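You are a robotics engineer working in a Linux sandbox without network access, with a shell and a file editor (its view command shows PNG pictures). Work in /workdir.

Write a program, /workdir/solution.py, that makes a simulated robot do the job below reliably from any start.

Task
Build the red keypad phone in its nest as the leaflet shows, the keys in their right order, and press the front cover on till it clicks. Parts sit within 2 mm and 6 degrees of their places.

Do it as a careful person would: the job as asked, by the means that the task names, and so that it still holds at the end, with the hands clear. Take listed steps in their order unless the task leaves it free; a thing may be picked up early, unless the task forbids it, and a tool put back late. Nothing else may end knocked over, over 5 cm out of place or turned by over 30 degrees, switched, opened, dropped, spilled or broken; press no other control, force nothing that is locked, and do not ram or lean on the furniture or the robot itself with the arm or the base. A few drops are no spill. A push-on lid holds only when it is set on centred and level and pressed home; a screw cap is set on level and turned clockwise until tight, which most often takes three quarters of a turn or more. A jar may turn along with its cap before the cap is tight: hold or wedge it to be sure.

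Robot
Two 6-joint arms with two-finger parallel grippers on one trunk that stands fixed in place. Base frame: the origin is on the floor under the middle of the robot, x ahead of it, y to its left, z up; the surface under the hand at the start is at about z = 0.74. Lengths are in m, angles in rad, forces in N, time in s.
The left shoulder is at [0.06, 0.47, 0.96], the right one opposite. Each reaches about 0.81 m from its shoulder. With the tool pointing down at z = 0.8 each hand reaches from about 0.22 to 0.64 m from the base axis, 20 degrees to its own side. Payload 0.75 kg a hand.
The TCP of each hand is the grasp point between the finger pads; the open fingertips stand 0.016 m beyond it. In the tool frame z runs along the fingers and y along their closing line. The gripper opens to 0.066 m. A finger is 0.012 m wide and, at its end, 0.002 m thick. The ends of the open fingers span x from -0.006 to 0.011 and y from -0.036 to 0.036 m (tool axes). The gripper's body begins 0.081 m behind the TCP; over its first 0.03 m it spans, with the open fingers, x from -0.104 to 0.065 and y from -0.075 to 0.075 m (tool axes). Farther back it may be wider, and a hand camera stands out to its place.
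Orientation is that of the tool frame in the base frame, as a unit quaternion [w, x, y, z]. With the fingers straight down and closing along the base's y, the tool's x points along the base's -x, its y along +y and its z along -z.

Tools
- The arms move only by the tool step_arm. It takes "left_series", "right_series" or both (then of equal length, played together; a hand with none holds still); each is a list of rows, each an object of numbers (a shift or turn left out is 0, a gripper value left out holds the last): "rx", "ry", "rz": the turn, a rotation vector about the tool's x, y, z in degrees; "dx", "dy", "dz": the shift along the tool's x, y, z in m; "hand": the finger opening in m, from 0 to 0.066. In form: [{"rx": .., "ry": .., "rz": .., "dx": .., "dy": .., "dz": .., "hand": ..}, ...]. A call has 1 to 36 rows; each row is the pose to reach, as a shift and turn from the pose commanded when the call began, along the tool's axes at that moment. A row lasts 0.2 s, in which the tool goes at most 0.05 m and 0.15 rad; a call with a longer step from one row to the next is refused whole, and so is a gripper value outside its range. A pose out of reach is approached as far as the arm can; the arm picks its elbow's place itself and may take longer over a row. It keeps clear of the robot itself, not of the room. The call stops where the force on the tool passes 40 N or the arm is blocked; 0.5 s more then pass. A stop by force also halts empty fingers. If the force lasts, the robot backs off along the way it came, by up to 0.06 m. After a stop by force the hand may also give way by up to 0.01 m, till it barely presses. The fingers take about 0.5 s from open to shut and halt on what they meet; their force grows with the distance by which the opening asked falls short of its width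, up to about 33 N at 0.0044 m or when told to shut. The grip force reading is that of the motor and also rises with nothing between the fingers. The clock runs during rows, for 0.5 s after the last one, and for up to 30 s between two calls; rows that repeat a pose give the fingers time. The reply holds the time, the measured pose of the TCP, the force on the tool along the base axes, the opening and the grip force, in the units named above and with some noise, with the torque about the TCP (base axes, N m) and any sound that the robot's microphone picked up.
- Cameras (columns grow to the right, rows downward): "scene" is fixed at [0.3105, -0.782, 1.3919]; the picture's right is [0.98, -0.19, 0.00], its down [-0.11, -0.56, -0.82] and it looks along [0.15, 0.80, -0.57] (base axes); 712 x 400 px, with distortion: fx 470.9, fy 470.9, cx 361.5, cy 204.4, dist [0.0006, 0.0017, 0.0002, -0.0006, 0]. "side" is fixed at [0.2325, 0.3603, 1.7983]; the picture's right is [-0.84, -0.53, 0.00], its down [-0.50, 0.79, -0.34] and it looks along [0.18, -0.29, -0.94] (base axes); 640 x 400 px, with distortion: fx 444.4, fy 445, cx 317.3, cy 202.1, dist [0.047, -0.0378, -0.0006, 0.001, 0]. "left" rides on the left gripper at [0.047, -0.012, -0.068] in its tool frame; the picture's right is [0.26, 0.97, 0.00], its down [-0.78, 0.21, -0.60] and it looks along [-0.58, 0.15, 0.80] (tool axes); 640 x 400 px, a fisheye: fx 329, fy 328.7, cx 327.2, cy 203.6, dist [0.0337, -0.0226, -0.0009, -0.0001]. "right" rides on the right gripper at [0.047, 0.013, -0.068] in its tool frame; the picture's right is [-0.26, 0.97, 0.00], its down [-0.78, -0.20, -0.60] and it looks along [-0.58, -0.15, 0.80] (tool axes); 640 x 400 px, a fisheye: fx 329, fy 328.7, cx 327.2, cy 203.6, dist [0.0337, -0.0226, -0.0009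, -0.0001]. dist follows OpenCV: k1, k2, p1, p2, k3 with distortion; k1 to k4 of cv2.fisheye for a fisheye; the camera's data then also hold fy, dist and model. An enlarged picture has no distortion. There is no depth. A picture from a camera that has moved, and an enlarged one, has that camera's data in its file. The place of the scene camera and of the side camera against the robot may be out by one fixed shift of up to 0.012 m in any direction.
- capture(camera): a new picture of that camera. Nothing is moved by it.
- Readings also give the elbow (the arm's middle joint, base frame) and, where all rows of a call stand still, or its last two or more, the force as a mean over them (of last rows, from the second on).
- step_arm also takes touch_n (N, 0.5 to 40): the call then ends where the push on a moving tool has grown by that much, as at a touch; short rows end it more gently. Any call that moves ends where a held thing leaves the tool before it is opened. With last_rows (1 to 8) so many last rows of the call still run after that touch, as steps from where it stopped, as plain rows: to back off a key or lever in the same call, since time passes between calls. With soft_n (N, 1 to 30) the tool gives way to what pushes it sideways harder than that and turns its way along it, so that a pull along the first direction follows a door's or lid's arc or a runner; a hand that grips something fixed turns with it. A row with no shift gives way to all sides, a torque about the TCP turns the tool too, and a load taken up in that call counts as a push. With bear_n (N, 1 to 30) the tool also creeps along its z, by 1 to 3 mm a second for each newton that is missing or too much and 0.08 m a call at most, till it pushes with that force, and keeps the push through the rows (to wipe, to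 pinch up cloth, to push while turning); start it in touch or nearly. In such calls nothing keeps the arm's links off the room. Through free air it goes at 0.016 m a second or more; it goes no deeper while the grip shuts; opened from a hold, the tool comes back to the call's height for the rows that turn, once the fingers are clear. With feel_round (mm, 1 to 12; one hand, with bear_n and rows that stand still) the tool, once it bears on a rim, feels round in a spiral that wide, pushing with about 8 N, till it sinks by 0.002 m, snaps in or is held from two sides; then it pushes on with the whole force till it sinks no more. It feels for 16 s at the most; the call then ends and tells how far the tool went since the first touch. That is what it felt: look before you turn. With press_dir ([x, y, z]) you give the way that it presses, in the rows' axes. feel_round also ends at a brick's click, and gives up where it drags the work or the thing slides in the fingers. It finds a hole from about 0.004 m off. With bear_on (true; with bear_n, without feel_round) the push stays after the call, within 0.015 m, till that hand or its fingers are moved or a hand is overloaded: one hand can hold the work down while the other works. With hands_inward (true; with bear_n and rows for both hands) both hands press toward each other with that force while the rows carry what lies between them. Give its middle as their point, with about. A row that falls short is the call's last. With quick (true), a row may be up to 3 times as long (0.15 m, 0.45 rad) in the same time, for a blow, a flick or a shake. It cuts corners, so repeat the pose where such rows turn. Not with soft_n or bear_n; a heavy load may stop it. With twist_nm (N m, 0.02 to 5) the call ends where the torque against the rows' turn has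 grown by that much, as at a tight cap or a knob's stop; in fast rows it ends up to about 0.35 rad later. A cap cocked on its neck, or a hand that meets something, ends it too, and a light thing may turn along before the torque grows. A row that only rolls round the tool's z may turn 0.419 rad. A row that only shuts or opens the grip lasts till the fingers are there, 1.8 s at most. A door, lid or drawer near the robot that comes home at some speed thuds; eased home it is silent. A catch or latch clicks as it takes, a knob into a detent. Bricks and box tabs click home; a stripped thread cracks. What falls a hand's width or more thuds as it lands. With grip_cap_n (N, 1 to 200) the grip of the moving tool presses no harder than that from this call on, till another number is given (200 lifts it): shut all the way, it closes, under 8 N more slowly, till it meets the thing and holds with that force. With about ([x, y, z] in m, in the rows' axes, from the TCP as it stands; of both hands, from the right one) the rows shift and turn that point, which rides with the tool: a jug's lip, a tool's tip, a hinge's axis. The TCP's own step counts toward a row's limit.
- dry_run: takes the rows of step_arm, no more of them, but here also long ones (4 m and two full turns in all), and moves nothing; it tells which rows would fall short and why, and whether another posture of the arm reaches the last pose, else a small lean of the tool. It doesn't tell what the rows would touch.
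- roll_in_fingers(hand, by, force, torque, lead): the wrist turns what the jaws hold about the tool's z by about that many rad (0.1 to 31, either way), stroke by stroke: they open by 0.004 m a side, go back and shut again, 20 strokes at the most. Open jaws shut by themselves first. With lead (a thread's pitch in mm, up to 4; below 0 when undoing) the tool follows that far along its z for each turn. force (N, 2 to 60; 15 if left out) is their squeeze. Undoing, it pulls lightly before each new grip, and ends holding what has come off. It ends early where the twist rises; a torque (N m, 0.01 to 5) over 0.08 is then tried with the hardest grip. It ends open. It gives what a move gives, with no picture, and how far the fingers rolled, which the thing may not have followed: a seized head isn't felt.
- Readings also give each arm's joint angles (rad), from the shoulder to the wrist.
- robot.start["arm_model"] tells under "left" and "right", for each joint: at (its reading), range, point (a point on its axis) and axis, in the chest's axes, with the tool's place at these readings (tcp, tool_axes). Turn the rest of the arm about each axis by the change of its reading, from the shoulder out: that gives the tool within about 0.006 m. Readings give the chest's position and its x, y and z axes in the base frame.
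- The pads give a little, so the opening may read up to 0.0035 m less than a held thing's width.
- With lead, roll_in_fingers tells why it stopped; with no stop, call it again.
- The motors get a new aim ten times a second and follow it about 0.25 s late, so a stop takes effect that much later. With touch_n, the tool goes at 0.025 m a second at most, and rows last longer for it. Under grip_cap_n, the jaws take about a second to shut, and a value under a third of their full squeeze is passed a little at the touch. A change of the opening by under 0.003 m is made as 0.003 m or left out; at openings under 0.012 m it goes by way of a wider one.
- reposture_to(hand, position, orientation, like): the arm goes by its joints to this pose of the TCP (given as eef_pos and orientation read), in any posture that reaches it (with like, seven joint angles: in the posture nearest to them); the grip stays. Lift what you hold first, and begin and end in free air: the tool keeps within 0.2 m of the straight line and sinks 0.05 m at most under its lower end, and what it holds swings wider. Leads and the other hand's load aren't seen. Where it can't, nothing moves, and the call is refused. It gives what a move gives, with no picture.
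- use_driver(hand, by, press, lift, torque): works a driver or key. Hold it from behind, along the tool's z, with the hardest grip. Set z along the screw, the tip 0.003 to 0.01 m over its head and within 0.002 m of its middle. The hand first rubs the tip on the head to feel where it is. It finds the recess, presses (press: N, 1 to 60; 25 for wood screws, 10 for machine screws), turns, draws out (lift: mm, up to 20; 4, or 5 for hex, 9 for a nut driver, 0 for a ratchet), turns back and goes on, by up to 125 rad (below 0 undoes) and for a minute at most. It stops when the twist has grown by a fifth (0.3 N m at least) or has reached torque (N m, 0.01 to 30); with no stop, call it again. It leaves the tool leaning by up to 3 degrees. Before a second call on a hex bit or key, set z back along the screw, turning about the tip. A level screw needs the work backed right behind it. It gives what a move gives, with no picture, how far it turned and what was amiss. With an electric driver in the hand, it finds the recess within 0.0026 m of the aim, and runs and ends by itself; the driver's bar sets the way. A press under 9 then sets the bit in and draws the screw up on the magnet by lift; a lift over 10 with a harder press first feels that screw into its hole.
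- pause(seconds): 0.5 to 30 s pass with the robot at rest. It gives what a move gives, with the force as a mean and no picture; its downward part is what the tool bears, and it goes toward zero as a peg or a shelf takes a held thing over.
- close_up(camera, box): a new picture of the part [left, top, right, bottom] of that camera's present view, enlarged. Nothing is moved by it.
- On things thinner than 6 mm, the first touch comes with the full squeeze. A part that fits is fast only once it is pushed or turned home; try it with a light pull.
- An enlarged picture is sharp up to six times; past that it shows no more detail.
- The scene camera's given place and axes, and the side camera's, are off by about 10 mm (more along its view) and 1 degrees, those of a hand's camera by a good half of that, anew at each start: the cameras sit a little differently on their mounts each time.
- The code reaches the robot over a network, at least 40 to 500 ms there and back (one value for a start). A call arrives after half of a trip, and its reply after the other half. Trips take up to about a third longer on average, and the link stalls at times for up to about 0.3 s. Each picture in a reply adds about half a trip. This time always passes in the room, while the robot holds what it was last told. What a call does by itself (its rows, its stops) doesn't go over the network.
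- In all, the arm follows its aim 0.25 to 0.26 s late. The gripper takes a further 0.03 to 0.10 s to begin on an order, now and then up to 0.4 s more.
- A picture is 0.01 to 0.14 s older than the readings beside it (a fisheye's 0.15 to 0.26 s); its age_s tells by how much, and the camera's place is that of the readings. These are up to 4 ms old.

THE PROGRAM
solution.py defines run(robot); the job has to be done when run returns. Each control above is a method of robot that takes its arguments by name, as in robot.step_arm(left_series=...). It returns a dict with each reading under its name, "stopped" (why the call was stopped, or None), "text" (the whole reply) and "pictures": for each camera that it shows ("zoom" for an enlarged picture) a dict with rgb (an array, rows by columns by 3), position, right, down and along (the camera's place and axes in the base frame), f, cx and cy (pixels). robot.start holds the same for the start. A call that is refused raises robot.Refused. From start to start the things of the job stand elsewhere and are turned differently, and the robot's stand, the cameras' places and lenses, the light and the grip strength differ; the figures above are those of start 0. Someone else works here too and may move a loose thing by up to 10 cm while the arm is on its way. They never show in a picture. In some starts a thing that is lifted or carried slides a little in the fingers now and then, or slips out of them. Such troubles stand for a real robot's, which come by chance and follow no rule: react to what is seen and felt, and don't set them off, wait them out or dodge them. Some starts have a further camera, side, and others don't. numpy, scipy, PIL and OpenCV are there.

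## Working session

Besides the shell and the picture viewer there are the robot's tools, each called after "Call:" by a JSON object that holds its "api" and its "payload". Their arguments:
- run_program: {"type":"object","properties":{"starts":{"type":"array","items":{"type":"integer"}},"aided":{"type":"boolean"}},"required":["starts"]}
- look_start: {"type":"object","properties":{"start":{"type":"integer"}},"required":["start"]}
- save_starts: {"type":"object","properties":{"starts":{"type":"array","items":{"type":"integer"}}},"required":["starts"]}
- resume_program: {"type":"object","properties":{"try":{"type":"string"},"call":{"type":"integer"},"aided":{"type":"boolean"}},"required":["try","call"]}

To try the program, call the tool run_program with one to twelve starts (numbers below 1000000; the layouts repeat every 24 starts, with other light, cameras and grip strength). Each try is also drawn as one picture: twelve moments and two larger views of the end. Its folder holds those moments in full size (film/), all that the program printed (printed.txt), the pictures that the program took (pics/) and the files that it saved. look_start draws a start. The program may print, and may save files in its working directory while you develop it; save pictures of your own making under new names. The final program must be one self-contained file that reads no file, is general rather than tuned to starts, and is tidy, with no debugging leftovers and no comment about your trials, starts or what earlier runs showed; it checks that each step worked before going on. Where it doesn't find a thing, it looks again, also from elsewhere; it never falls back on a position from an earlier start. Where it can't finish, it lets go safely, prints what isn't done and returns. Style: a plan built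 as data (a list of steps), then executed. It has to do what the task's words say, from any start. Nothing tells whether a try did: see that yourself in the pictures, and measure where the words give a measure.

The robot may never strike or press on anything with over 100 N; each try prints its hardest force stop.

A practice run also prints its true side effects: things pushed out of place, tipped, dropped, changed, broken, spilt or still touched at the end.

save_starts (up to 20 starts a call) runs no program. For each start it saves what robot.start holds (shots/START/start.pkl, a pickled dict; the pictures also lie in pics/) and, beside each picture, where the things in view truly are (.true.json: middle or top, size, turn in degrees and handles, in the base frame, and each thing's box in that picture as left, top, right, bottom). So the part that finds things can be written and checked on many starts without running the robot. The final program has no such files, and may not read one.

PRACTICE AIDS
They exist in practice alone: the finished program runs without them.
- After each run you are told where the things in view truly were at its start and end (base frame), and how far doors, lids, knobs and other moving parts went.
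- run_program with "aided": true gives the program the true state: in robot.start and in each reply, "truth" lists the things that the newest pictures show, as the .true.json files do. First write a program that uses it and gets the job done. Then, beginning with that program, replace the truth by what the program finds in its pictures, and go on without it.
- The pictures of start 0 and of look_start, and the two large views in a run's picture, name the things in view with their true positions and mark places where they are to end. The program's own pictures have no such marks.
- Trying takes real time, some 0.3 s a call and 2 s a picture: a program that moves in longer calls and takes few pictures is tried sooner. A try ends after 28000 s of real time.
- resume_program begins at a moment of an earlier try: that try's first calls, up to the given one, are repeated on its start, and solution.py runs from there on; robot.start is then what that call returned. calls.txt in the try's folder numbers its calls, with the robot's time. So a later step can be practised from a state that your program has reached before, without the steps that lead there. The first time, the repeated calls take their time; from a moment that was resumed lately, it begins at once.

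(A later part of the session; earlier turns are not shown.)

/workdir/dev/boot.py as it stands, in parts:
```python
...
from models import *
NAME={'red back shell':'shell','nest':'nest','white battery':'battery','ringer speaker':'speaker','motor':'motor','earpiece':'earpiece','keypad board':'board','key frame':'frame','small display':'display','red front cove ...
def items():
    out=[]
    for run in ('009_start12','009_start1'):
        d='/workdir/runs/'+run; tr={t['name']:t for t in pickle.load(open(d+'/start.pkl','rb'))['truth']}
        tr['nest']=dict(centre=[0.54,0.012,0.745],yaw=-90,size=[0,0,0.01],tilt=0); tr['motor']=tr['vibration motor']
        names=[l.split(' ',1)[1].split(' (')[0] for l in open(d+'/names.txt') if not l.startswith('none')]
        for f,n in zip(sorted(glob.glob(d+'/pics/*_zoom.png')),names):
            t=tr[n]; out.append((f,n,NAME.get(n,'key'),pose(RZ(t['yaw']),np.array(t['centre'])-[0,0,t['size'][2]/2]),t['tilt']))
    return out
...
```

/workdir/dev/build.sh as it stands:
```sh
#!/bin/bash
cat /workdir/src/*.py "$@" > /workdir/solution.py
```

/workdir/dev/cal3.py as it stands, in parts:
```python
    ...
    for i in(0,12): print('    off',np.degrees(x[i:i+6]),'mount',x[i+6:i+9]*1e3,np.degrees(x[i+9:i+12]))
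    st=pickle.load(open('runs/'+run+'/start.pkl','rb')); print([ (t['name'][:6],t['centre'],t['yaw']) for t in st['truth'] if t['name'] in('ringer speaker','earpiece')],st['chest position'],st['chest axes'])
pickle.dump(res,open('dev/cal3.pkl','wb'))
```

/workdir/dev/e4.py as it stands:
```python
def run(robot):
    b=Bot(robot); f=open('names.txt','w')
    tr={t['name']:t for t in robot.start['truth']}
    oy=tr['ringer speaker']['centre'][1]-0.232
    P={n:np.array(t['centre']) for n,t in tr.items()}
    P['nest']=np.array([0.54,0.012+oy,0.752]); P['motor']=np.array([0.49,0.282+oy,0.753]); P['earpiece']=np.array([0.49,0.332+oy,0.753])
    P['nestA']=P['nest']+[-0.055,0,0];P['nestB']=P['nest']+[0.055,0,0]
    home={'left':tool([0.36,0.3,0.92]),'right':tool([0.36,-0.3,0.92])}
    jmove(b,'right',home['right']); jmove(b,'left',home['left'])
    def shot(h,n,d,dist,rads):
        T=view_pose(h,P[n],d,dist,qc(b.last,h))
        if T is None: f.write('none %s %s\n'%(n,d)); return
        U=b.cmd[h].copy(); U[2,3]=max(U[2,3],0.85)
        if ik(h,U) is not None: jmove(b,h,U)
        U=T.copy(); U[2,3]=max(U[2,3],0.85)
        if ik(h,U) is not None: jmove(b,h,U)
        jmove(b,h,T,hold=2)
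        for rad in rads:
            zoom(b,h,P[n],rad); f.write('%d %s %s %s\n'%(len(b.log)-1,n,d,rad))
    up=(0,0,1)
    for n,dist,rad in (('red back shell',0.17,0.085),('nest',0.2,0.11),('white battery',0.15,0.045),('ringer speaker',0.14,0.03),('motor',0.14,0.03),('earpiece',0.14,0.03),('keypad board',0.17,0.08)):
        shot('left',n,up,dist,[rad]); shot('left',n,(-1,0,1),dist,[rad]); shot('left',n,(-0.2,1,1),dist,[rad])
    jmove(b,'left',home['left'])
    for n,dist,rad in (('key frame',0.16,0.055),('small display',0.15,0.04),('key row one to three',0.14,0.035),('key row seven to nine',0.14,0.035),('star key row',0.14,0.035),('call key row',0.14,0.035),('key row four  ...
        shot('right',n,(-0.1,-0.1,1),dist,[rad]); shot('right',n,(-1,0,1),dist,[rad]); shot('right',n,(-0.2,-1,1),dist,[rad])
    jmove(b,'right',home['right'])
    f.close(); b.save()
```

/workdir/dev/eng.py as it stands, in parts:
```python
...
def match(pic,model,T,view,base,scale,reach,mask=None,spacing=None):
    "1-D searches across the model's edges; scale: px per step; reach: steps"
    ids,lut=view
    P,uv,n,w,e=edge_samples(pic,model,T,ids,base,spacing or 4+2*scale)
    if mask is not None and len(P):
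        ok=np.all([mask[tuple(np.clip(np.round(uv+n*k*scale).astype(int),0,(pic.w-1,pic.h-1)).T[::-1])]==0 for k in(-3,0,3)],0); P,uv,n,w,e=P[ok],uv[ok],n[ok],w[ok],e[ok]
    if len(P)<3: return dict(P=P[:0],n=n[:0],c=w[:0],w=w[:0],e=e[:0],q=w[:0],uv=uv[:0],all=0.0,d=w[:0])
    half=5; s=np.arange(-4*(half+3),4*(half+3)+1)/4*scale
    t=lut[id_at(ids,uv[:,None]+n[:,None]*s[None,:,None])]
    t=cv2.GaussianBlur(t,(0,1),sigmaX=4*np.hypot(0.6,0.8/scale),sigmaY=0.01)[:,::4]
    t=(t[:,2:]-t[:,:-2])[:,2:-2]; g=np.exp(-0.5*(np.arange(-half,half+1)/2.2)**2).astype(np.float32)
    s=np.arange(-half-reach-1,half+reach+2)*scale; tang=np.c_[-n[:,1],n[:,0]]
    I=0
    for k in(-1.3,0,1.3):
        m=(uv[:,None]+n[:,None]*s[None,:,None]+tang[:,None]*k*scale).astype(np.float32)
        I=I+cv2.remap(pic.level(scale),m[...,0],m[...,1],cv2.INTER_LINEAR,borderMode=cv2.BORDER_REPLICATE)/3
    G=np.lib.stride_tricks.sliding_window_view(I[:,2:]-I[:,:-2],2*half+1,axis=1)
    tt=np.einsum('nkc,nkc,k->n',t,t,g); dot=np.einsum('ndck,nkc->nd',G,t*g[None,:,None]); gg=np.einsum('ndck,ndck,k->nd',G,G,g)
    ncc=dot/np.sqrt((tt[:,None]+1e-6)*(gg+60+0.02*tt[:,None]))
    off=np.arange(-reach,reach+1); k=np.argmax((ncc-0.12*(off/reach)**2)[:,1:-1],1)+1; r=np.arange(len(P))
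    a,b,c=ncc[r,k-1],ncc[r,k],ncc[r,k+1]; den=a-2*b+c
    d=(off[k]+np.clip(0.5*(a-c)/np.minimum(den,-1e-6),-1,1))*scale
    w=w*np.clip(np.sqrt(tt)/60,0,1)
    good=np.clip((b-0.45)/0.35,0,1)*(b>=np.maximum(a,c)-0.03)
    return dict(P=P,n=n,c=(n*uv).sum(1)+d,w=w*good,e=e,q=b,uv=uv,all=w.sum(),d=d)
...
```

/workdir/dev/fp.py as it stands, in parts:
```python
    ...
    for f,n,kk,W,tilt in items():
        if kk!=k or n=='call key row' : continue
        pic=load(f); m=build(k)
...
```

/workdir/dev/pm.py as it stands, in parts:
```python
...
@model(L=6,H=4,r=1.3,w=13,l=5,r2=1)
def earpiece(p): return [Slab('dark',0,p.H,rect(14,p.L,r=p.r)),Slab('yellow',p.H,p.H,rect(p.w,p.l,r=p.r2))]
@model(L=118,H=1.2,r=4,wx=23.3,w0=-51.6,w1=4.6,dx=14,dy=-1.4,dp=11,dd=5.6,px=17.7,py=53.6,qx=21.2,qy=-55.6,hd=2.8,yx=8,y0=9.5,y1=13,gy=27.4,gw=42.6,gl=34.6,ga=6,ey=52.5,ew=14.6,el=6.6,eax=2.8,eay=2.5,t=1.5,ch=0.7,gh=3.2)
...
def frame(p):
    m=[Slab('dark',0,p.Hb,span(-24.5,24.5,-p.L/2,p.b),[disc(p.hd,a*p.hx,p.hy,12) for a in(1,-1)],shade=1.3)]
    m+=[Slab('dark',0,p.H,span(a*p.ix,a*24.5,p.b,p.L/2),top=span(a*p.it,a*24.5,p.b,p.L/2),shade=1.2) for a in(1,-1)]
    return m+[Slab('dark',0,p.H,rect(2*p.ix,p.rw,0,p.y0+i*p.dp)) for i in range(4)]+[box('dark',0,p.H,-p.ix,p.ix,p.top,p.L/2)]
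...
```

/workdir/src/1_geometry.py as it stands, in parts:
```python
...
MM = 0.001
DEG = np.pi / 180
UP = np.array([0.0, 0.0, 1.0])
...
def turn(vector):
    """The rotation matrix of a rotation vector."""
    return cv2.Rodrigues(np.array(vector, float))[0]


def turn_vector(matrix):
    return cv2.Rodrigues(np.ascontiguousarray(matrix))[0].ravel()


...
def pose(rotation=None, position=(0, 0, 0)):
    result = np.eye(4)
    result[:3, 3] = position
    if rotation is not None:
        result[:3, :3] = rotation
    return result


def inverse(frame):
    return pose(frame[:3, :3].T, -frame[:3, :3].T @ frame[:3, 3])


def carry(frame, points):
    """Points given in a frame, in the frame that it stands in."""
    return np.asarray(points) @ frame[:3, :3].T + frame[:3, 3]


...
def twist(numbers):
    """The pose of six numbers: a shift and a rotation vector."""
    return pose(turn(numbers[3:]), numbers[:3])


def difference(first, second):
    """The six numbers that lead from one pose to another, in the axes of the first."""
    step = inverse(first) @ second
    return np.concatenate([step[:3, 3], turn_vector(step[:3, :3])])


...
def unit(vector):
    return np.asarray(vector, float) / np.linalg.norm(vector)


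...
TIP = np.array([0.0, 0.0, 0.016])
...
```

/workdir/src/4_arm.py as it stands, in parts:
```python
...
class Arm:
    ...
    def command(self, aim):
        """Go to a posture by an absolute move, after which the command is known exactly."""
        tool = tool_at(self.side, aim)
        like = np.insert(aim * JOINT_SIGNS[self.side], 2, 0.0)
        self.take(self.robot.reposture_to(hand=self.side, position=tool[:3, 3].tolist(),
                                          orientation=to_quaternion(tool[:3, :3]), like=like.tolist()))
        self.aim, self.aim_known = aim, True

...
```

View /workdir/dev/v.png

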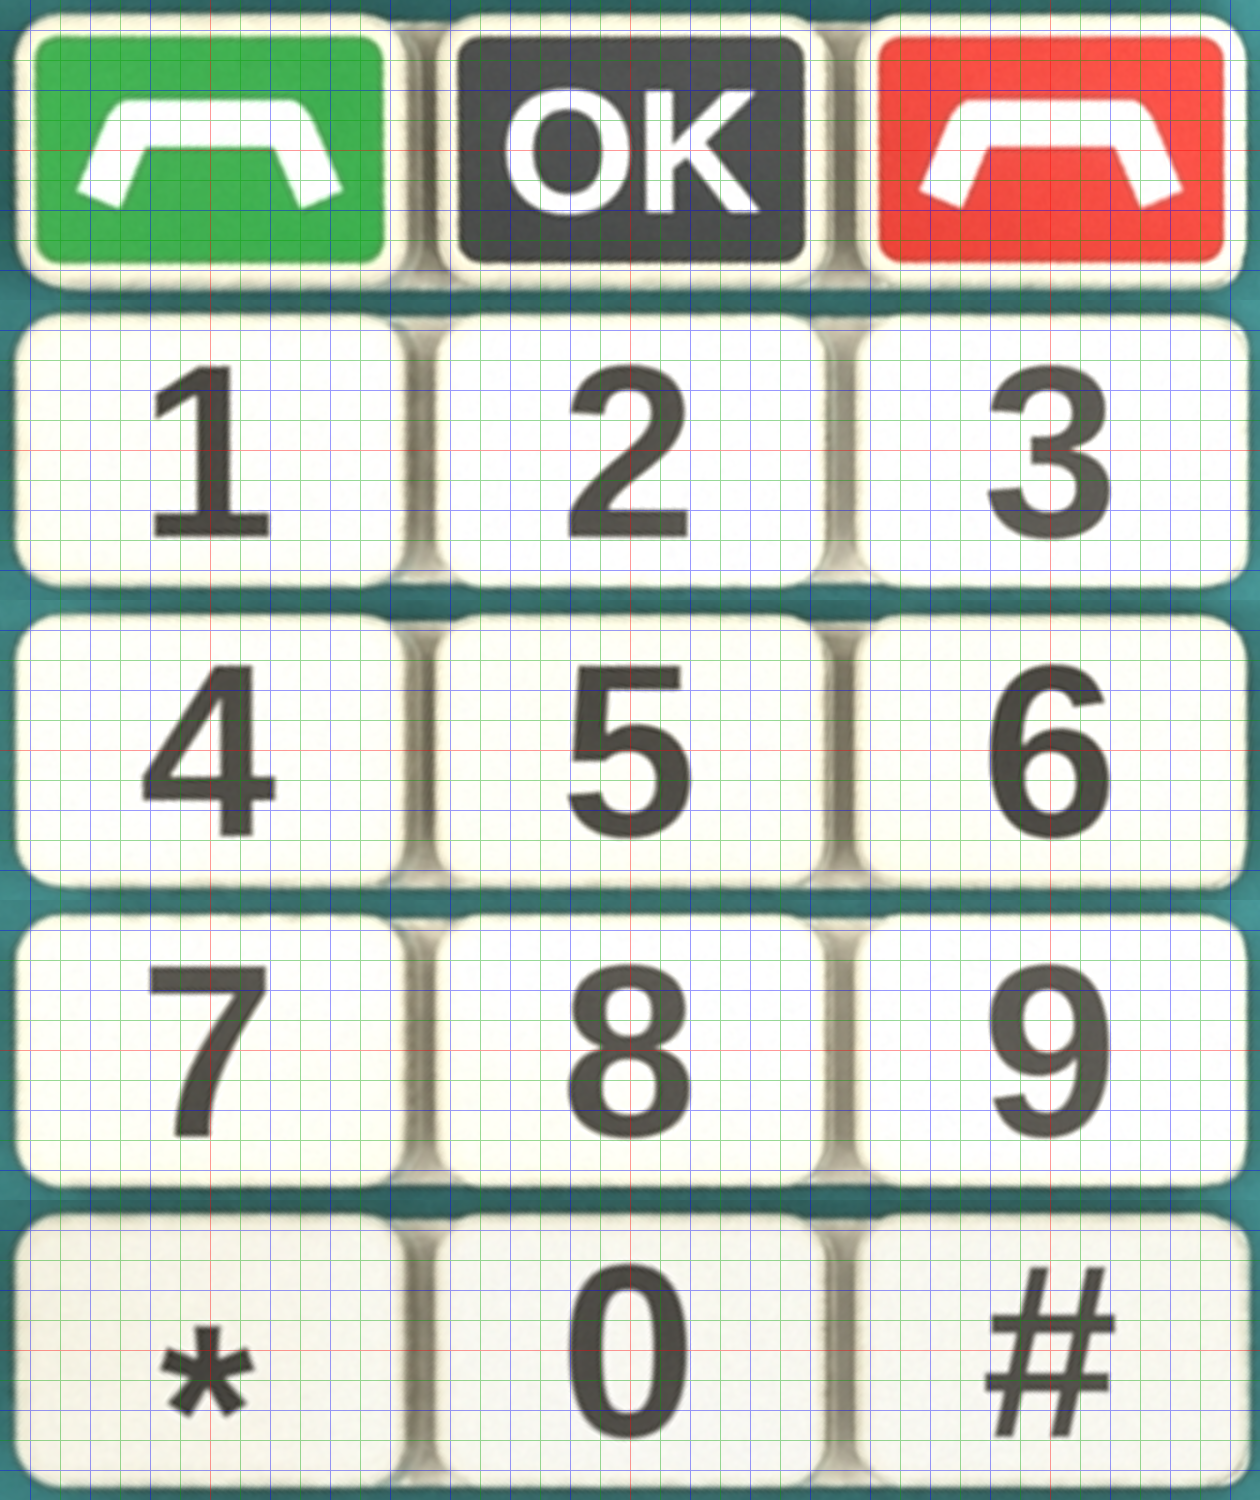

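```bash
cd /workdir && cat > src/2_models.py <<'E'


# ---------------------------------------------------------------- shapes (given in mm)

COLOURS = {"mat": (62, 150, 155), "white": (228, 226, 212), "dark": (52, 52, 54), "red": (185, 48, 52),
           "green": (52, 130, 72), "blue": (62, 105, 200), "yellow": (232, 180, 60),
           "grey": (170, 170, 165), "navy": (35, 48, 66)}
CORNERS = ((1, 1), (-1, 1), (-1, -1), (1, -1))
WALL_SHADE = 0.62


def rect(width, length, x=0.0, y=0.0, radius=0.0):
    arc = np.linspace(0, 1, 5) if radius else [0]
    return np.array([(x + a * (width / 2 - radius) + radius * np.cos((k + t) * np.pi / 2),
                      y + b * (length / 2 - radius) + radius * np.sin((k + t) * np.pi / 2))
                     for k, (a, b) in enumerate(CORNERS) for t in arc])


def span(x0, x1, y0, y1):
    return rect(abs(x1 - x0), abs(y1 - y0), (x0 + x1) / 2, (y0 + y1) / 2)


def disc(diameter, x=0.0, y=0.0, count=16):
    angles = np.arange(count) * 2 * np.pi / count
    return np.column_stack([x + diameter / 2 * np.cos(angles), y + diameter / 2 * np.sin(angles)])


def oval(x, y, half_width, half_height):
    ring = disc(2, count=14) * (half_width, half_height) + (x, y)
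    return np.vstack([ring, ring[:1]]).ravel()


def stroke(numbers, width):
    """The outline of a pen stroke through x, y, x, y, ..."""
    line = np.reshape(numbers, (-1, 2))
    along = np.gradient(line, axis=0)
    across = along[:, ::-1] * (1, -1) / np.linalg.norm(along, axis=1, keepdims=True) * width / 2
    return np.vstack([line + across, (line - across)[::-1]])


@dataclass
class Slab:
    """An outline drawn up from one height to another, tapering if it has another outline on top."""
    colour: str
    bottom: float
    top: float
    outline: np.ndarray
    holes: tuple = ()
    top_outline: np.ndarray = None
    shade: float = 1.0
    trust: float = 1.0

    def rings(self, height):
        outline = self.outline
        if self.top_outline is not None:
            outline = outline + (self.top_outline - outline) * (height - self.bottom) / (self.top - self.bottom)
        loops = [outline] + [hole[::-1] for hole in self.holes]
        return [np.column_stack([loop, np.full(len(loop), height)]) * MM for loop in loops]


def print_on(colour, height, outline, **options):
    return Slab(colour, height, height, np.array(outline, float), **options)


def guides(colour, bottom, top, x, y, width, length, arm, chamfer, shade=1.0):
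    """The four chamfered corners of a pocket."""
    slabs, thick = [], 1.6
    for a, b in CORNERS:
        def block(x0, x1, y0, y1):
            return span(x + a * (width / 2 + x0), x + a * (width / 2 + x1),
                        y + b * (length / 2 + y0), y + b * (length / 2 + y1))
        slabs += [Slab(colour, bottom, top, block(0, thick, -arm, thick), (), block(chamfer, thick, -arm, thick), shade),
                  Slab(colour, bottom, top, block(-arm, 0, 0, thick), (), block(-arm, 0, chamfer, thick), shade)]
    return slabs


class Shape:
    """A stack of slabs, as faces to paint and edges to look for. Its origin is the middle of its foot."""

    def __init__(self, size, slabs):
        self.size, self.slabs = np.array(size) * MM, slabs
        self.middle = UP * self.size[2] / 2
        self.radius = np.linalg.norm(self.size) / 2
        self.corners = np.array(list(itertools.product((-0.5, 0.5), (-0.5, 0.5), (0, 1)))) * self.size
        self.colours = np.array([np.array(COLOURS[slab.colour]) * slab.shade * shade
                                 for slab in slabs for shade in (1, WALL_SHADE)], np.float32)
        levels = sorted({height for slab in slabs for height in (slab.bottom, slab.top)})
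        self.caps = [(slab.rings(slab.bottom), slab.rings(slab.top)) for slab in slabs]
        pieces, whole = [], []
        for index, slab in enumerate(slabs):
            cuts = [height for height in levels if slab.bottom <= height <= slab.top]
            pieces += [(index, quad) for low, high in zip(cuts, cuts[1:]) for quad in self.quads(slab, low, high)]
            whole += [(index, quad) for quad in self.quads(slab, slab.bottom, slab.top)]
        self.piece_slab, self.pieces = map(np.array, zip(*pieces))
        self.wall_slab, self.walls = map(np.array, zip(*whole))
        lengths = [len(ring) for rings, _ in self.caps for ring in rings]
        self.previous_wall = np.concatenate([np.roll(np.arange(end - length, end), 1)
                                             for end, length in zip(np.cumsum(lengths), lengths)])
        self.wall_trust = np.array([slab.trust for slab in slabs])[self.wall_slab]

    @staticmethod
    def quads(slab, low, high):
        return [quad for below, above in zip(slab.rings(low), slab.rings(high))
                for quad in np.stack([below, np.roll(below, -1, 0), np.roll(above, -1, 0), above], axis=1)]


NEST_TOP, SHELL_FLOOR, SHELL_RIM, BOARD_SEAT, BOARD_TOP = 8.3, 1.3, 5.7, 7.1, 1.2
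PINS = ((18, 54), (-18, 54), (21, -56), (-21, -56))


def nest_shape():
    top, tall = NEST_TOP, NEST_TOP + 5
    slabs = [Slab("white", 0, top, rect(100, 170.2, radius=1.5)),
             print_on("yellow", top, [(-9.9, 70.5), (9.9, 70.5), (0, 83.1)]),
             Slab("white", top, tall, span(-28.1, 28.1, -62.5, -68.4), (), span(-28.1, 28.1, -64.9, -68.4))]
    for a, b in CORNERS:
        slabs += [Slab("grey", top, top + 2.2, disc(8, a * 42.3, b * 76.4)),
                  print_on("dark", top + 2.2, disc(2.7, a * 42.3, b * 76.4, 12)),
                  Slab("white", top, tall, span(a * 28.1, a * 34.3, b * 46.7, b * 68.4), (),
                       span(a * 30.6, a * 34.3, b * 46.7, b * 68.4))]
    slabs += [Slab("white", top, tall, span(a * 12.2, a * 28.1, 62.5, 68.4), (), span(a * 12.2, a * 28.1, 64.9, 68.4))
              for a in (1, -1)]
    return Shape((100, 170, top), slabs)


def shell_shape():
    floor, inside = SHELL_FLOOR, rect(52.8, 120.8, radius=4.4)
    slabs = [Slab("red", 0, floor, inside, shade=0.8, trust=0),
             Slab("red", 0, SHELL_RIM, rect(56, 124, radius=6), (inside,)),
             Slab("red", 2, SHELL_RIM, span(-7, 7, 62, 65.4))]
    for a in (-1, 0, 1):
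        slabs += [Slab("yellow", floor, 4.6, rect(2, 2, a * 6, 8.8)),
                  print_on("dark", floor, rect(14.8, 1, -10.5, 34 + a * 3.5))]
    for x, y in PINS:
        slabs += [Slab("red", floor, BOARD_SEAT, disc(5.1, x, y), shade=0.9),
                  Slab("red", BOARD_SEAT, 9.9, disc(2.4, x, y, 10), trust=0.5),
                  Slab("red", 9.9, 12, disc(2.4, x, y, 10), (), disc(0.6, x, y, 10), trust=0)]
    for pocket in ((0, -18, 34.7, 50.7, 6), (-10.5, 34, 20.7, 14.7, 4), (14.5, 34, 10.7, 10.7, 4)):
        slabs += guides("red", floor, 4, *pocket, chamfer=1, shade=0.9)
    return Shape((56, 124, SHELL_RIM), slabs)


def cover_shape():
    outline, window = rect(56, 124, radius=6), span(-20.2, 20.2, 15.1, 43)
    return Shape((56, 124, 8), [
        Slab("red", 0, 5.6, outline, (rect(52.8, 120.8, radius=4.4),)),
        Slab("red", 5.6, 8, outline, (span(-21.8, 21.8, -52.1, 3.8), window)),
        print_on("dark", 8, span(-24.2, 24.2, 6.6, 46.5), holes=(window,)),
        *(print_on("dark", 8, rect(11.3, 0.9, 0, 52.3 + a * 1.8)) for a in (-1, 0, 1))])


def battery_shape():
    return Shape((34, 50, 5.5), [
        Slab("dark", 0, 5.5, rect(34, 50, radius=1.6)),
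        print_on("white", 5.5, span(-16.4, 16.4, -24.45, 18)),
        print_on("blue", 5.5, span(-16.4, 16.4, -10.1, -2.6)),
        print_on("grey", 5.5, span(-10.3, 10.5, -20.5, -13.6), shade=0.8, trust=0),
        *(print_on("yellow", 5.5, rect(4.2, 4.6, a * 6.1, 21.8)) for a in (-1, 0, 1))])


def board_shape():
    top = BOARD_TOP
    return Shape((50, 118, top), [
        Slab("green", 0, top, rect(50, 118, radius=3.8), tuple(disc(2.9, x, y, 10) for x, y in PINS)),
        print_on("white", top, span(-23.3, 23.3, -51.8, 4.1)),
        print_on("yellow", top, span(-8, 8, 9, 12.5)),
        *(print_on("grey", top, disc(5.5, a * 14, -2 - b * 11)) for a in (-1, 0, 1) for b in range(5)),
        *guides("white", top, 3.2, 0, 27, 42.7, 34.7, 6, 0.7),
        *guides("white", top, 3.2, 0, 52.4, 14.7, 6.7, 2.5, 0.7)])


def display_shape():
    return Shape((42, 34, 3.5), [
        Slab("white", 0, 3.5, rect(42, 34, radius=0.6)),
        print_on("navy", 3.5, span(-19.45, 19.45, -10.9, 15.5)),
        print_on("yellow", 3.5, span(-8.45, 8.45, -16.55, -12.4))])


def frame_shape():
    return Shape((49, 63.6, 2.4), [
        Slab("dark", 0, 2.4, span(-24.5, 24.5, -31.8, -24), (disc(3.2, 21, -29, 12), disc(3.2, -21, -29, 12)), shade=1.3),
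        *(Slab("dark", 0, 2.4, span(a * 20.9, a * 24.5, -24, 31.8), (), span(a * 21.9, a * 24.5, -24, 31.8), 1.2)
          for a in (1, -1)),
        *(Slab("dark", 0, 2.4, rect(41.8, 1.05, 0, -13.6 + 11 * k)) for k in range(4)),
        Slab("dark", 0, 2.4, span(-20.9, 20.9, 29.8, 31.8))])


SIX = (1.3, 1.5, 0.85, 2.2, 0.1, 2.4, -0.95, 1.9, -1.45, 0.5, -1.45, -0.9, -1, -2.1, 0, -2.48,
       1, -2.1, 1.4, -1, 1.05, -0.1, 0.1, 0.28, -1, -0.2)
HANDSET = (1.55, [(-3.7, -1.65, -2.65, 0.75), (-2.9, 0.88, 2.9, 0.88), (2.65, 0.75, 3.7, -1.65)])
GLYPHS = {  # the pen's width and its strokes
    "1": (1.0, [(0.1, 2.8, 0.1, -2.5), (-1.85, -2.45, 2, -2.45), (-1.85, 1.45, -0.1, 2.45)]),
    "2": (1.0, [(-1.45, 1.15, -1.05, 2.05, 0, 2.35, 1, 2.05, 1.3, 1.2, 0.85, 0.25, -0.9, -1.25, -1.55, -2.3),
                (-2.05, -2.42, 1.92, -2.42)]),
    "3": (1.0, [(-1.45, 1.25, -1, 2.1, 0, 2.35, 1, 2.05, 1.25, 1.2, 0.8, 0.3, -0.65, 0),
                (0, 0, 1.05, -0.45, 1.42, -1.3, 1.05, -2.15, 0, -2.47, -1.05, -2.15, -1.5, -1.3)]),
    "4": (0.95, [(0.87, 2.8, 0.87, -2.85), (-2.25, -1.28, 2.15, -1.28), (-1.8, -1.1, 0.6, 2.6)]),
    "5": (1.0, [(1.7, 2.38, -1.35, 2.38), (-1.2, 2.8, -1.4, -0.35),
                (-1.1, -0.1, 0.2, 0.42, 1.15, 0, 1.48, -1, 1.05, -2.05, 0, -2.43, -1, -2.15, -1.5, -1.45)]),
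    "6": (1.0, [SIX]),
    "7": (1.05, [(-2, 2.3, 1.88, 2.3), (1.45, 2.1, 0.3, 0.3, -0.4, -1.4, -0.6, -2.85)]),
    "8": (1.0, [oval(0, 1.28, 1.3, 1.12), oval(0, -1.2, 1.47, 1.25)]),
    "9": (1.0, [-np.array(SIX) - 0.04]),
    "0": (1.0, [oval(-0.07, 0, 1.45, 2.45)]),
    "*": (0.7, [(-0.07, -0.75, -0.07 + 1.55 * np.sin(k * 72 * DEG), -0.75 + 1.55 * np.cos(k * 72 * DEG))
                for k in range(5)]),
    "#": (0.58, [(-1.55, -2.85, -0.35, 2.75), (0.35, -2.85, 1.55, 2.75),
                 (-1.95, 0.88, 2.15, 0.88), (-2.15, -1.08, 1.98, -1.08)]),
    "call": HANDSET,
    "OK": (0.8, [oval(-2.05, 0, 1.65, 1.73), (0.93, 2, 0.93, -2.08), (1.2, -0.5, 3.7, 2), (2.1, 0.1, 3.8, -2.08)]),
    "end": HANDSET}
KEY_GROUNDS = {"call": "green", "OK": "dark", "end": "red"}


def row_shape(keys):
    top = 6.2
    slabs = [Slab("white", 0, 3, rect(41, 9, radius=1.2))]
    for x, key in zip((-14, 0, 14), keys):
        slabs.append(Slab("white", 3, top, rect(13, 9, x, 0, 1.5)))
        if key in KEY_GROUNDS:
            slabs.append(print_on(KEY_GROUNDS[key], top, rect(11.6, 7.55, x, 0, 0.8), shade=1.25))
        width, strokes = GLYPHS[key]
        slabs += [print_on("white" if key in KEY_GROUNDS else "dark", top, stroke(line, width) + (x, 0), trust=0.7)
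                  for line in strokes]
    return Shape((41, 9, top), slabs)


def capped_shape(size, colour, outline, cap_colour, cap):
    return Shape(size, [Slab(colour, 0, size[2], outline), print_on(cap_colour, size[2], cap)])


def finger_section(back, side, opening, margin=0.0):
    """A finger's cross-section, so many mm behind its tip, in the tool's x and y."""
    inner = opening / MM / 2 - 0.2
    return span(-5 - 0.377 * back - margin, 5 + 0.19 * back + margin,
                side * (inner + 0.103 * back - margin), side * (inner + 1.45 + 0.448 * back + margin))


def fingers_shape(opening, length=30.0, margin=0.0):
    """Both fingers in the tool's frame."""
    tip = TIP[2] / MM
    return Shape((30, opening / MM + 30, length), [
        Slab("dark", tip - length, tip + margin, finger_section(length, side, opening, margin), (),
             finger_section(0, side, opening, margin), 0.8) for side in (1, -1)])


NEST = nest_shape()
SHAPES = {
    "back shell": shell_shape(),
    "motor": capped_shape((10, 10, 5), "grey", disc(10, count=24), "blue", disc(8, count=24)),
    "speaker": capped_shape((20, 14, 5), "dark", rect(20, 14, radius=3), "white", rect(15.1, 9, radius=3)),
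    "battery": battery_shape(),
    "board": board_shape(),
    "earpiece": capped_shape((14, 6, 3.5), "dark", rect(14, 6, radius=1), "yellow", rect(13.1, 5.1, radius=0.6)),
    "display": display_shape(),
    "key frame": frame_shape(),
    "call row": row_shape(("call", "OK", "end")),
    "row 123": row_shape("123"),
    "row 456": row_shape("456"),
    "row 789": row_shape("789"),
    "row *0#": row_shape("*0#"),
    "front cover": cover_shape()}
E
cat > src/3_vision.py <<'E'


# ---------------------------------------------------------------- fitting shapes to pictures

OVERSAMPLE = 2
NEAREST = 0.004
HIDDEN = 1
PROFILE = 5
REACH = 4
PROFILE_WEIGHTS = np.exp(-0.5 * (np.arange(-PROFILE, PROFILE + 1) / 2.2) ** 2).astype(np.float32)


class Picture:
    """A pinhole picture, the pose of its camera and the shapes that hide a part of it."""

    def __init__(self, rgb, focal, centre, camera, hiding=()):
        self.rgb, self.focal, self.centre, self.camera, self.hiding = rgb, focal, centre, camera, hiding
        self.size = np.array(rgb.shape[1::-1])

    def project(self, seen):
        """The pixels of points given in the camera's frame."""
        return seen[..., :2] / np.maximum(seen[..., 2:], NEAREST) * self.focal + self.centre

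    def pixels(self, points):
        return self.project(carry(inverse(self.camera), points))

    def shows(self, pixels, margin=0):
        return ((pixels >= margin) & (pixels <= self.size - 1 - margin)).all(axis=-1)

    def scale_at(self, point):
        """Pixels per metre at a point."""
        return self.focal / max(carry(inverse(self.camera), point)[2], NEAREST)

    def cut_out(self, points, reduction):
        """The part of the picture about these points, made smaller."""
        pixels, margin = self.pixels(points), 20 * reduction
        low = np.clip(pixels.min(axis=0) - margin, 0, self.size - 2 * reduction).astype(int)
        high = np.clip(pixels.max(axis=0) + margin, low + 2 * reduction, self.size).astype(int)
        size = (high - low) // reduction
        high = low + size * reduction
        rgb = cv2.resize(self.rgb[low[1]:high[1], low[0]:high[0]], tuple(size), interpolation=cv2.INTER_AREA)
        return Picture(cv2.GaussianBlur(rgb.astype(np.float32), (0, 0), 0.6), self.focal / reduction,
                       (self.centre - low + 0.5) / reduction - 0.5, self.camera, self.hiding)


def facing(quads, eye):
    normals = np.cross(quads[:, 1] - quads[:, 0], quads[:, 3] - quads[:, 0])
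    return ((eye - quads[:, 0]) * normals).sum(axis=1) > 0


def in_front(loop):
    """What is left of a loop of points before the camera."""
    if loop[:, 2].min() >= NEAREST:
        return loop
    kept = []
    for a, b in zip(loop, np.roll(loop, -1, 0)):
        if a[2] >= NEAREST:
            kept.append(a)
        if (a[2] >= NEAREST) != (b[2] >= NEAREST):
            kept.append(a + (b - a) * (NEAREST - a[2]) / (b[2] - a[2]))
    return np.reshape(kept, (-1, 3))


def paint(canvas, picture, shape, place, first, plain=False):
    """Paint the numbers of a shape's faces from far to near, layer by layer."""
    seen = inverse(picture.camera) @ place
    eye = inverse(seen)[:3, 3]

    def grid(points):
        return np.round(np.clip((picture.project(points) + 0.5) * OVERSAMPLE - 0.5, -3e4, 3e4) * 16).astype(np.int32)

    faces = []
    for index, (slab, (under, over)) in enumerate(zip(shape.slabs, shape.caps)):
        if eye[2] > slab.top * MM:
            faces.append((slab.top * MM - eye[2], index, 2 * index, over))
        elif eye[2] < slab.bottom * MM < slab.top * MM:
            faces.append((eye[2] - slab.bottom * MM, -index, 2 * index, under))
    front = facing(shape.pieces, eye)
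    pieces = shape.pieces[front]
    away, quads = pieces.mean(axis=1) - eye, carry(seen, pieces)
    faces += [(-abs(step[2]), -np.hypot(step[0], step[1]), 2 * index + 1, grid(in_front(quad)) if near else drawn)
              for step, index, quad, drawn, near in zip(away.round(7), shape.piece_slab[front].tolist(), quads,
                                                        grid(quads), quads[..., 2].min(axis=1) < NEAREST)]
    for _, _, face, outline in sorted(faces, key=lambda face: face[:2]):
        loops = [outline] if face % 2 else [grid(in_front(carry(seen, loop))) for loop in outline]
        if len(loops[0]):
            cv2.fillPoly(canvas, [loop for loop in loops if len(loop)], first if plain else first + face, cv2.LINE_8, 4)


def render(picture, scene):
    """The face numbers that (shape, pose) pairs give, their colours, and the last shape's first number."""
    canvas = np.zeros(picture.size[::-1] * OVERSAMPLE, np.uint16)
    colours, first = [np.array([COLOURS["mat"], COLOURS["dark"]], np.float32)], 0
    for shape, place in scene:
        first = sum(map(len, colours))
        paint(canvas, picture, shape, place, first)
        colours.append(shape.colours)
    for shape, place in picture.hiding:
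        paint(canvas, picture, shape, place, HIDDEN, plain=True)
    return canvas, np.vstack(colours), first


def face_at(canvas, pixels):
    index = np.round((pixels + 0.5) * OVERSAMPLE - 0.5).astype(int)
    return canvas[np.clip(index[..., 1], 0, canvas.shape[0] - 1),
                  np.clip(index[..., 0], 0, canvas.shape[1] - 1)].astype(int)


def edge_points(picture, shape, place, canvas, first):
    """Points along the visible edges: in the shape, in the picture, their normals and their trust."""
    seen = inverse(picture.camera) @ place
    eye, walls = inverse(seen)[:3, 3], shape.walls
    tall = walls[:, 3, 2] > walls[:, 0, 2]
    front = facing(walls, eye)
    starts = np.vstack([walls[:, 3], walls[:, 0], walls[:, 0]])
    ends = np.vstack([walls[:, 2], walls[:, 1], walls[:, 3]])
    trust = np.tile(shape.wall_trust, 3) * np.concatenate([
        front | (eye[2] > walls[:, 3, 2]), tall & (front | (eye[2] < walls[:, 0, 2])),
        tall & (front != front[shape.previous_wall])])
    seen_starts, seen_ends = carry(seen, starts), carry(seen, ends)
    lines = picture.project(seen_ends) - picture.project(seen_starts)
    lengths = np.linalg.norm(lines, axis=1)
    usable = np.minimum(lengths, 1500) * (trust > 0) * (np.minimum(seen_starts[:, 2], seen_ends[:, 2]) > 0.01)
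    run = np.cumsum(usable)
    spacing = np.clip(run[-1] / 600, 2.5, 7)
    marks = np.arange(spacing / 2, run[-1], spacing)
    edge = np.searchsorted(run, marks)
    points = ends[edge] + (starts[edge] - ends[edge]) * ((run[edge] - marks) / usable[edge])[:, None]
    pixels = picture.project(carry(seen, points))
    normals = lines[edge, ::-1] * (1, -1) / lengths[edge, None]
    faces = face_at(canvas, pixels[:, None] + normals[:, None] * np.array([-1, 1, -3.5, 3.5])[:, None])
    own = (faces[:, :2] - first) // 2 == np.tile(shape.wall_slab, 3)[edge, None]
    keep = (faces[:, 0] != faces[:, 1]) & own.any(axis=1) & (faces != HIDDEN).all(axis=1) & picture.shows(pixels, 4)
    return points[keep], pixels[keep], normals[keep], trust[edge][keep] * spacing / 6


@dataclass
class Edges:
    """Points of a shape, each with the line in the picture on which it was found."""
    points: np.ndarray
    normals: np.ndarray
    offsets: np.ndarray
    weights: np.ndarray
    sought: float

    def misses(self, picture, place):
        """How many pixels each point is off its line, and how that changes with a twist of the shape."""
        seen = inverse(picture.camera) @ place
        points = carry(seen, self.points)
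        inward = -(self.normals * points[:, :2]).sum(axis=1) / points[:, 2]
        slopes = np.column_stack([self.normals, inward]) * (picture.focal / points[:, 2:]) @ seen[:3, :3]
        return ((self.normals * picture.project(points)).sum(axis=1) - self.offsets,
                np.hstack([slopes, np.cross(self.points, slopes)]))


def find_edges(picture, shape, place, behind):
    """Search across each edge for the change of colour that the rendering has there."""
    canvas, colours, first = render(picture, [*behind, (shape, place)])
    points, pixels, normals, trust = edge_points(picture, shape, place, canvas, first)
    if len(points) < 8:
        return None

    def across(steps):
        return pixels[:, None] + normals[:, None] * steps[:, None]

    wanted = colours[face_at(canvas, across(np.arange(-4 * (PROFILE + 3), 4 * (PROFILE + 3) + 1) / 4))]
    wanted = cv2.GaussianBlur(wanted, (0, 1), sigmaX=3.6, sigmaY=0.01)[:, ::4]
    wanted = (wanted[:, 2:] - wanted[:, :-2])[:, 2:-2]
    line, along = across(np.arange(-PROFILE - REACH - 1, PROFILE + REACH + 2)), normals[:, None, ::-1] * (-1, 1)
    found = sum(cv2.remap(picture.rgb, (line + step * along).astype(np.float32), None, cv2.INTER_LINEAR,
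                          borderMode=cv2.BORDER_REPLICATE) for step in (-1.3, 0, 1.3)) / 3
    found = np.lib.stride_tricks.sliding_window_view(found[:, 2:] - found[:, :-2], 2 * PROFILE + 1, axis=1)
    strength = np.einsum("nkc,nkc,k->n", wanted, wanted, PROFILE_WEIGHTS)[:, None] + 1e-6
    likeness = np.einsum("ndck,nkc->nd", found, wanted * PROFILE_WEIGHTS[:, None]) / np.sqrt(
        strength * (np.einsum("ndck,ndck,k->nd", found, found, PROFILE_WEIGHTS) + 60 + 0.02 * strength))
    steps = np.arange(-REACH, REACH + 1)
    best = np.argmax((likeness - 0.12 * (steps / REACH) ** 2)[:, 1:-1], axis=1) + 1
    before, peak, after = (likeness[np.arange(len(best)), best + k] for k in (-1, 0, 1))
    shift = steps[best] + np.clip(0.5 * (before - after) / np.minimum(before - 2 * peak + after, -1e-6), -1, 1)
    sought = trust * np.clip(np.sqrt(strength[:, 0]) / 60, 0, 1)
    sure = np.clip((peak - 0.45) / 0.35, 0, 1) * (peak >= np.maximum(before, after) - 0.03)
    return Edges(points, normals, (normals * pixels).sum(axis=1) + shift, sought * sure, sought.sum())


def spread(shift, angle):
    """The covariance of a pose with so much doubt in its position and its turn."""
    return np.diag(np.concatenate([np.broadcast_to(shift, 3), np.broadcast_to(angle, 3)]) ** 2)


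@dataclass
class Estimate:
    """A pose, its covariance in its own axes, and the share of the edges that bore it out."""
    pose: np.ndarray
    covariance: np.ndarray
    score: float = 0.0

    def moved(self, frame):
        return Estimate(frame @ self.pose, self.covariance, self.score)

    def loosened(self, shift, angle):
        return Estimate(self.pose, self.covariance + spread(shift, angle), self.score)


CAMERA_DOUBT = spread(0.25 * MM, 0.15 * DEG)


def reductions_for(picture, shape, guess, finest):
    """From the coarsest picture that the guess needs down to the finest."""
    scale = picture.scale_at(carry(guess.pose, shape.middle))
    doubt = np.sqrt(np.diag(guess.covariance))
    blur = (doubt[:3].max() + doubt[3:].max() * shape.radius * 0.5) * scale
    coarsest = min(blur / 1.5, np.sort(shape.size)[1] * scale / 7)
    levels = [level for level in (24, 16, 11, 8, 5, 3, 2, 1) if finest < level <= coarsest]
    return levels + [finest, finest]


def fit(picture, shape, guess, behind=(), camera_doubt=CAMERA_DOUBT, finest=1):
    """What is known of a shape's pose once this picture is added to the guess."""
    place = guess.pose
    pull = np.linalg.inv(guess.covariance + camera_doubt)
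    for reduction in reductions_for(picture, shape, guess, finest):
        part = picture.cut_out(carry(place, shape.corners), reduction)
        edges = find_edges(part, shape, place, behind)
        if edges is None:
            return Estimate(guess.pose, guess.covariance)
        for tolerance in (2.0, 2.0, 1.2, 1.0, 0.8):
            misses, slopes = edges.misses(part, place)
            weights = edges.weights / (1 + (misses / tolerance) ** 2) ** 2
            information = slopes.T @ (slopes * weights[:, None])
            gradient = slopes.T @ (weights * misses)
            last = place
            place = place @ twist(-np.linalg.solve(information + pull, gradient + pull @ difference(guess.pose, place)))
    score = (edges.weights * np.exp(-0.5 * misses ** 2)).sum() / max(edges.sought, 8.0)
    ray = unit(carry(inverse(place), picture.camera[:3, 3]))
    depth_doubt = picture.focal / picture.scale_at(place[:3, 3]) * 0.03 * MM / shape.radius
    doubt = camera_doubt + np.pad(np.outer(ray, ray) * depth_doubt ** 2, (0, 3))
    damping = np.linalg.inv(np.eye(6) + information @ doubt)
    prior = np.linalg.inv(guess.covariance)
    covariance = np.linalg.inv(damping @ information + prior)
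    step = -covariance @ (damping @ gradient + prior @ difference(guess.pose, last))
    return Estimate(last @ twist(step), covariance, score)
E
cat > dev/lib.py <<'E'
import glob,sys,json,pickle,time,os
for f in sorted(glob.glob('/workdir/src/*.py')): exec(compile(open(f).read(),f,'exec'))
np.set_printoptions(linewidth=200,suppress=True,precision=2)
def load(path):
    p=json.load(open(path[:-4]+'.json'))
    return Picture(cv2.imread(path)[...,::-1].copy(),p['f'],np.array([p['cx'],p['cy']]),pose(turn(turn_vector(np.array([p['right'],p['down'],p['along']]).T)),p['position']))
def draw(pic,scene,size=None):
    ids,lut,_=render(pic,scene); im=cv2.resize(np.uint8(pic.rgb),None,fx=2,fy=2,interpolation=cv2.INTER_CUBIC)
    e=(ids!=np.roll(ids,1,0))|(ids!=np.roll(ids,1,1))
    if size and size<600: e=e|np.roll(e,1,0)|np.roll(e,1,1)
    im[e]=(255,0,255)
    return im if size is None else cv2.resize(im,(size,size*im.shape[0]//im.shape[1]),interpolation=cv2.INTER_AREA)
def save(im,path='/workdir/dev/v.png'): cv2.imwrite(path,np.ascontiguousarray(np.uint8(im)[...,::-1]))
def sheet(ims,cols,labels=None):
    h=max(i.shape[0] for i in ims); w=max(i.shape[1] for i in ims); W=np.zeros(((len(ims)+cols-1)//cols*h,cols*w,3),np.uint8)
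    for k,i in enumerate(ims):
        W[k//cols*h:k//cols*h+i.shape[0],k%cols*w:k%cols*w+i.shape[1]]=i
        if labels: 
            for c,t in(((0,0,0),3),((255,255,0),1)): cv2.putText(W,labels[k],(k%cols*w+3,k//cols*h+14),0,0.45,c,t)
    save(W)
TRUE={'red back shell':'back shell','white battery':'battery','ringer speaker':'speaker','vibration motor':'motor','motor':'motor','earpiece':'earpiece','keypad board':'board','key frame':'key frame','small display':'display','red front cover':'front cover','call key row':'call row','key row one to three':'row 123','key row four to six':'row 456','key row seven to nine':'row 789','star key row':'row *0#'}
E
export OMP_NUM_THREADS=1 OPENBLAS_NUM_THREADS=1; cd dev; python3 - <<'E'
import time; t=time.time()
from lib import *
print(time.time()-t)
b=pickle.load(open('boot.pkl','rb')); ims=[]; L=[]
for f,(k,n,T,q) in list(b.items())[:40]:
    pic=load(f); S=NEST if n=='nest' else SHAPES[TRUE[n]]; t=time.time()
    g=Estimate(pic.camera@T@twist([.002,-.001,0.002,0.03,0.03,0.05]),spread(0.003,0.08)); e=fit(pic,S,g)
    d=difference(pic.camera@T,e.pose)
    other=[round(fit(pic,SHAPES[o],Estimate(e.pose@twist([0,0,0,0,0,a]),spread(.0005,.01)),finest=2).score,2) for o in SHAPES if 'row' in o for a in(0,np.pi-1e-3)] if 'row' in n else ''
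    print(f[-12:-9],n[:10],'%.2f %.2f t%.2f'%(q,e.score,time.time()-t),d[:3]*1e3,*other)
    ims.append(draw(pic,[(S,e.pose)],400))
sheet([ims[i] for i in(1,4,7,10,13,16,19,21,23,25,28,30,32,34,36,39)],4)
E
```

```text
0.3339099884033203
007 red back s 1.00 0.82 t0.08 [ 0.03 -0.07 -0.04]
012 red back s 0.68 0.82 t0.07 [ 0.01 -0.05  3.26]
017 red back s 1.00 0.81 t0.07 [ 0.06 -0.07 -0.03]
022 nest 1.00 0.89 t0.06 [ 0.06 -0.01  0.18]
028 nest 1.00 0.79 t0.05 [ 0.03 -0.06  0.17]
033 nest 1.00 0.72 t0.05 [-0.02  0.01  0.13]
038 white batt 1.00 0.94 t0.05 [ 0.03 -0.02 -0.05]
044 white batt 1.00 0.95 t0.04 [ 0.02  0.03 -0.09]
049 white batt 1.00 0.92 t0.04 [-0.05 -0.02  0.01]
054 ringer spe 1.00 0.96 t0.03 [ 0.02 -0.03 -0.39]
059 ringer spe 1.00 0.70 t0.04 [ 0.02  0.17 -0.43]
064 ringer spe 1.00 0.80 t0.03 [ 0.69  0.13 -0.81]
069 motor 1.00 0.75 t0.02 [-0.08  0.2   0.29]
074 motor 1.00 0.54 t0.05 [-0.01 -0.43  0.48]
079 motor 0.09 0.04 t0.02 [ 1.64 -0.56  1.31]
084 earpiece 1.00 0.98 t0.02 [-0.   -0.08 -0.29]
089 earpiece 0.18 0.35 t0.02 [ 0.33 -2.45  3.78]
094 earpiece 1.00 0.92 t0.02 [ 0.96  0.14 -0.83]
099 keypad boa 1.00 0.69 t0.06 [ 0.24 -0.07 -2.  ]
105 keypad boa 1.00 0.82 t0.05 [ 0.04  0.77 -0.69]
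110 keypad boa 1.00 0.78 t0.05 [ 1.37  0.21 -1.21]
116 key frame 1.00 0.72 t0.07 [-0.01  0.01 -0.15]
120 key frame 1.00 0.78 t0.06 [ 0.04  0.1  -0.14]
125 key frame 1.00 0.72 t0.06 [-0.1   0.02 -0.12]
145 key row on 1.00 0.80 t0.23 [ 0.15 -0.01  0.4 ] 0.23 0.24 0.85 0.72 0.73 0.69 0.76 0.74 0.69 0.67
149 key row on 0.42 0.40 t0.23 [ 1.27 -3.58  5.14] 0.16 0.16 0.46 0.47 0.45 0.46 0.48 0.47 0.43 0.44
154 key row on 1.00 0.70 t0.23 [-0.15 -0.03 -0.15] 0.31 0.33 0.82 0.74 0.75 0.75 0.77 0.75 0.74 0.72
158 key row se 1.00 0.75 t0.20 [ 0.13 -0.02  0.31] 0.24 0.25 0.72 0.7 0.71 0.71 0.83 0.74 0.69 0.67
163 key row se 0.40 0.38 t0.24 [ 0.99 -4.11  5.66] 0.16 0.14 0.43 0.48 0.45 0.46 0.46 0.49 0.43 0.45
167 key row se 1.00 0.76 t0.21 [-0.1  -0.05 -0.09] 0.27 0.27 0.8 0.78 0.78 0.78 0.86 0.8 0.78 0.76
172 star key r 1.00 0.81 t0.20 [0.21 0.03 0.6 ] 0.24 0.23 0.7 0.69 0.7 0.71 0.73 0.73 0.85 0.72
176 star key r 0.38 0.33 t0.23 [ 0.51 -4.19  5.65] 0.14 0.13 0.37 0.41 0.35 0.39 0.38 0.41 0.37 0.38
181 star key r 1.00 0.75 t0.23 [-0.05  0.01 -0.01] 0.24 0.22 0.73 0.72 0.73 0.72 0.75 0.74 0.85 0.73
185 call key r 0.73 0.84 t0.23 [-0.15  0.2   0.15] 0.88 0.63 0.65 0.63 0.63 0.63 0.65 0.63 0.62 0.63
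190 call key r 0.57 0.74 t0.25 [ 0.49 -4.67  5.95] 0.85 0.58 0.53 0.53 0.53 0.52 0.53 0.52 0.52 0.51
194 call key r 0.56 0.74 t0.25 [ 0.01 -0.01  0.9 ] 0.89 0.63 0.61 0.61 0.61 0.59 0.6 0.62 0.6 0.61
199 key row fo 1.00 0.78 t0.23 [0.11 0.03 0.25] 0.28 0.28 0.76 0.72 0.84 0.72 0.76 0.74 0.71 0.73
203 red front  1.00 0.59 t0.05 [ 0.    0.01 -0.04]
207 red front  1.00 0.73 t0.05 [ 0.16 -0.01  0.06]
212 red front  1.00 0.66 t0.05 [ 0.02  0.06 -0.04]
```

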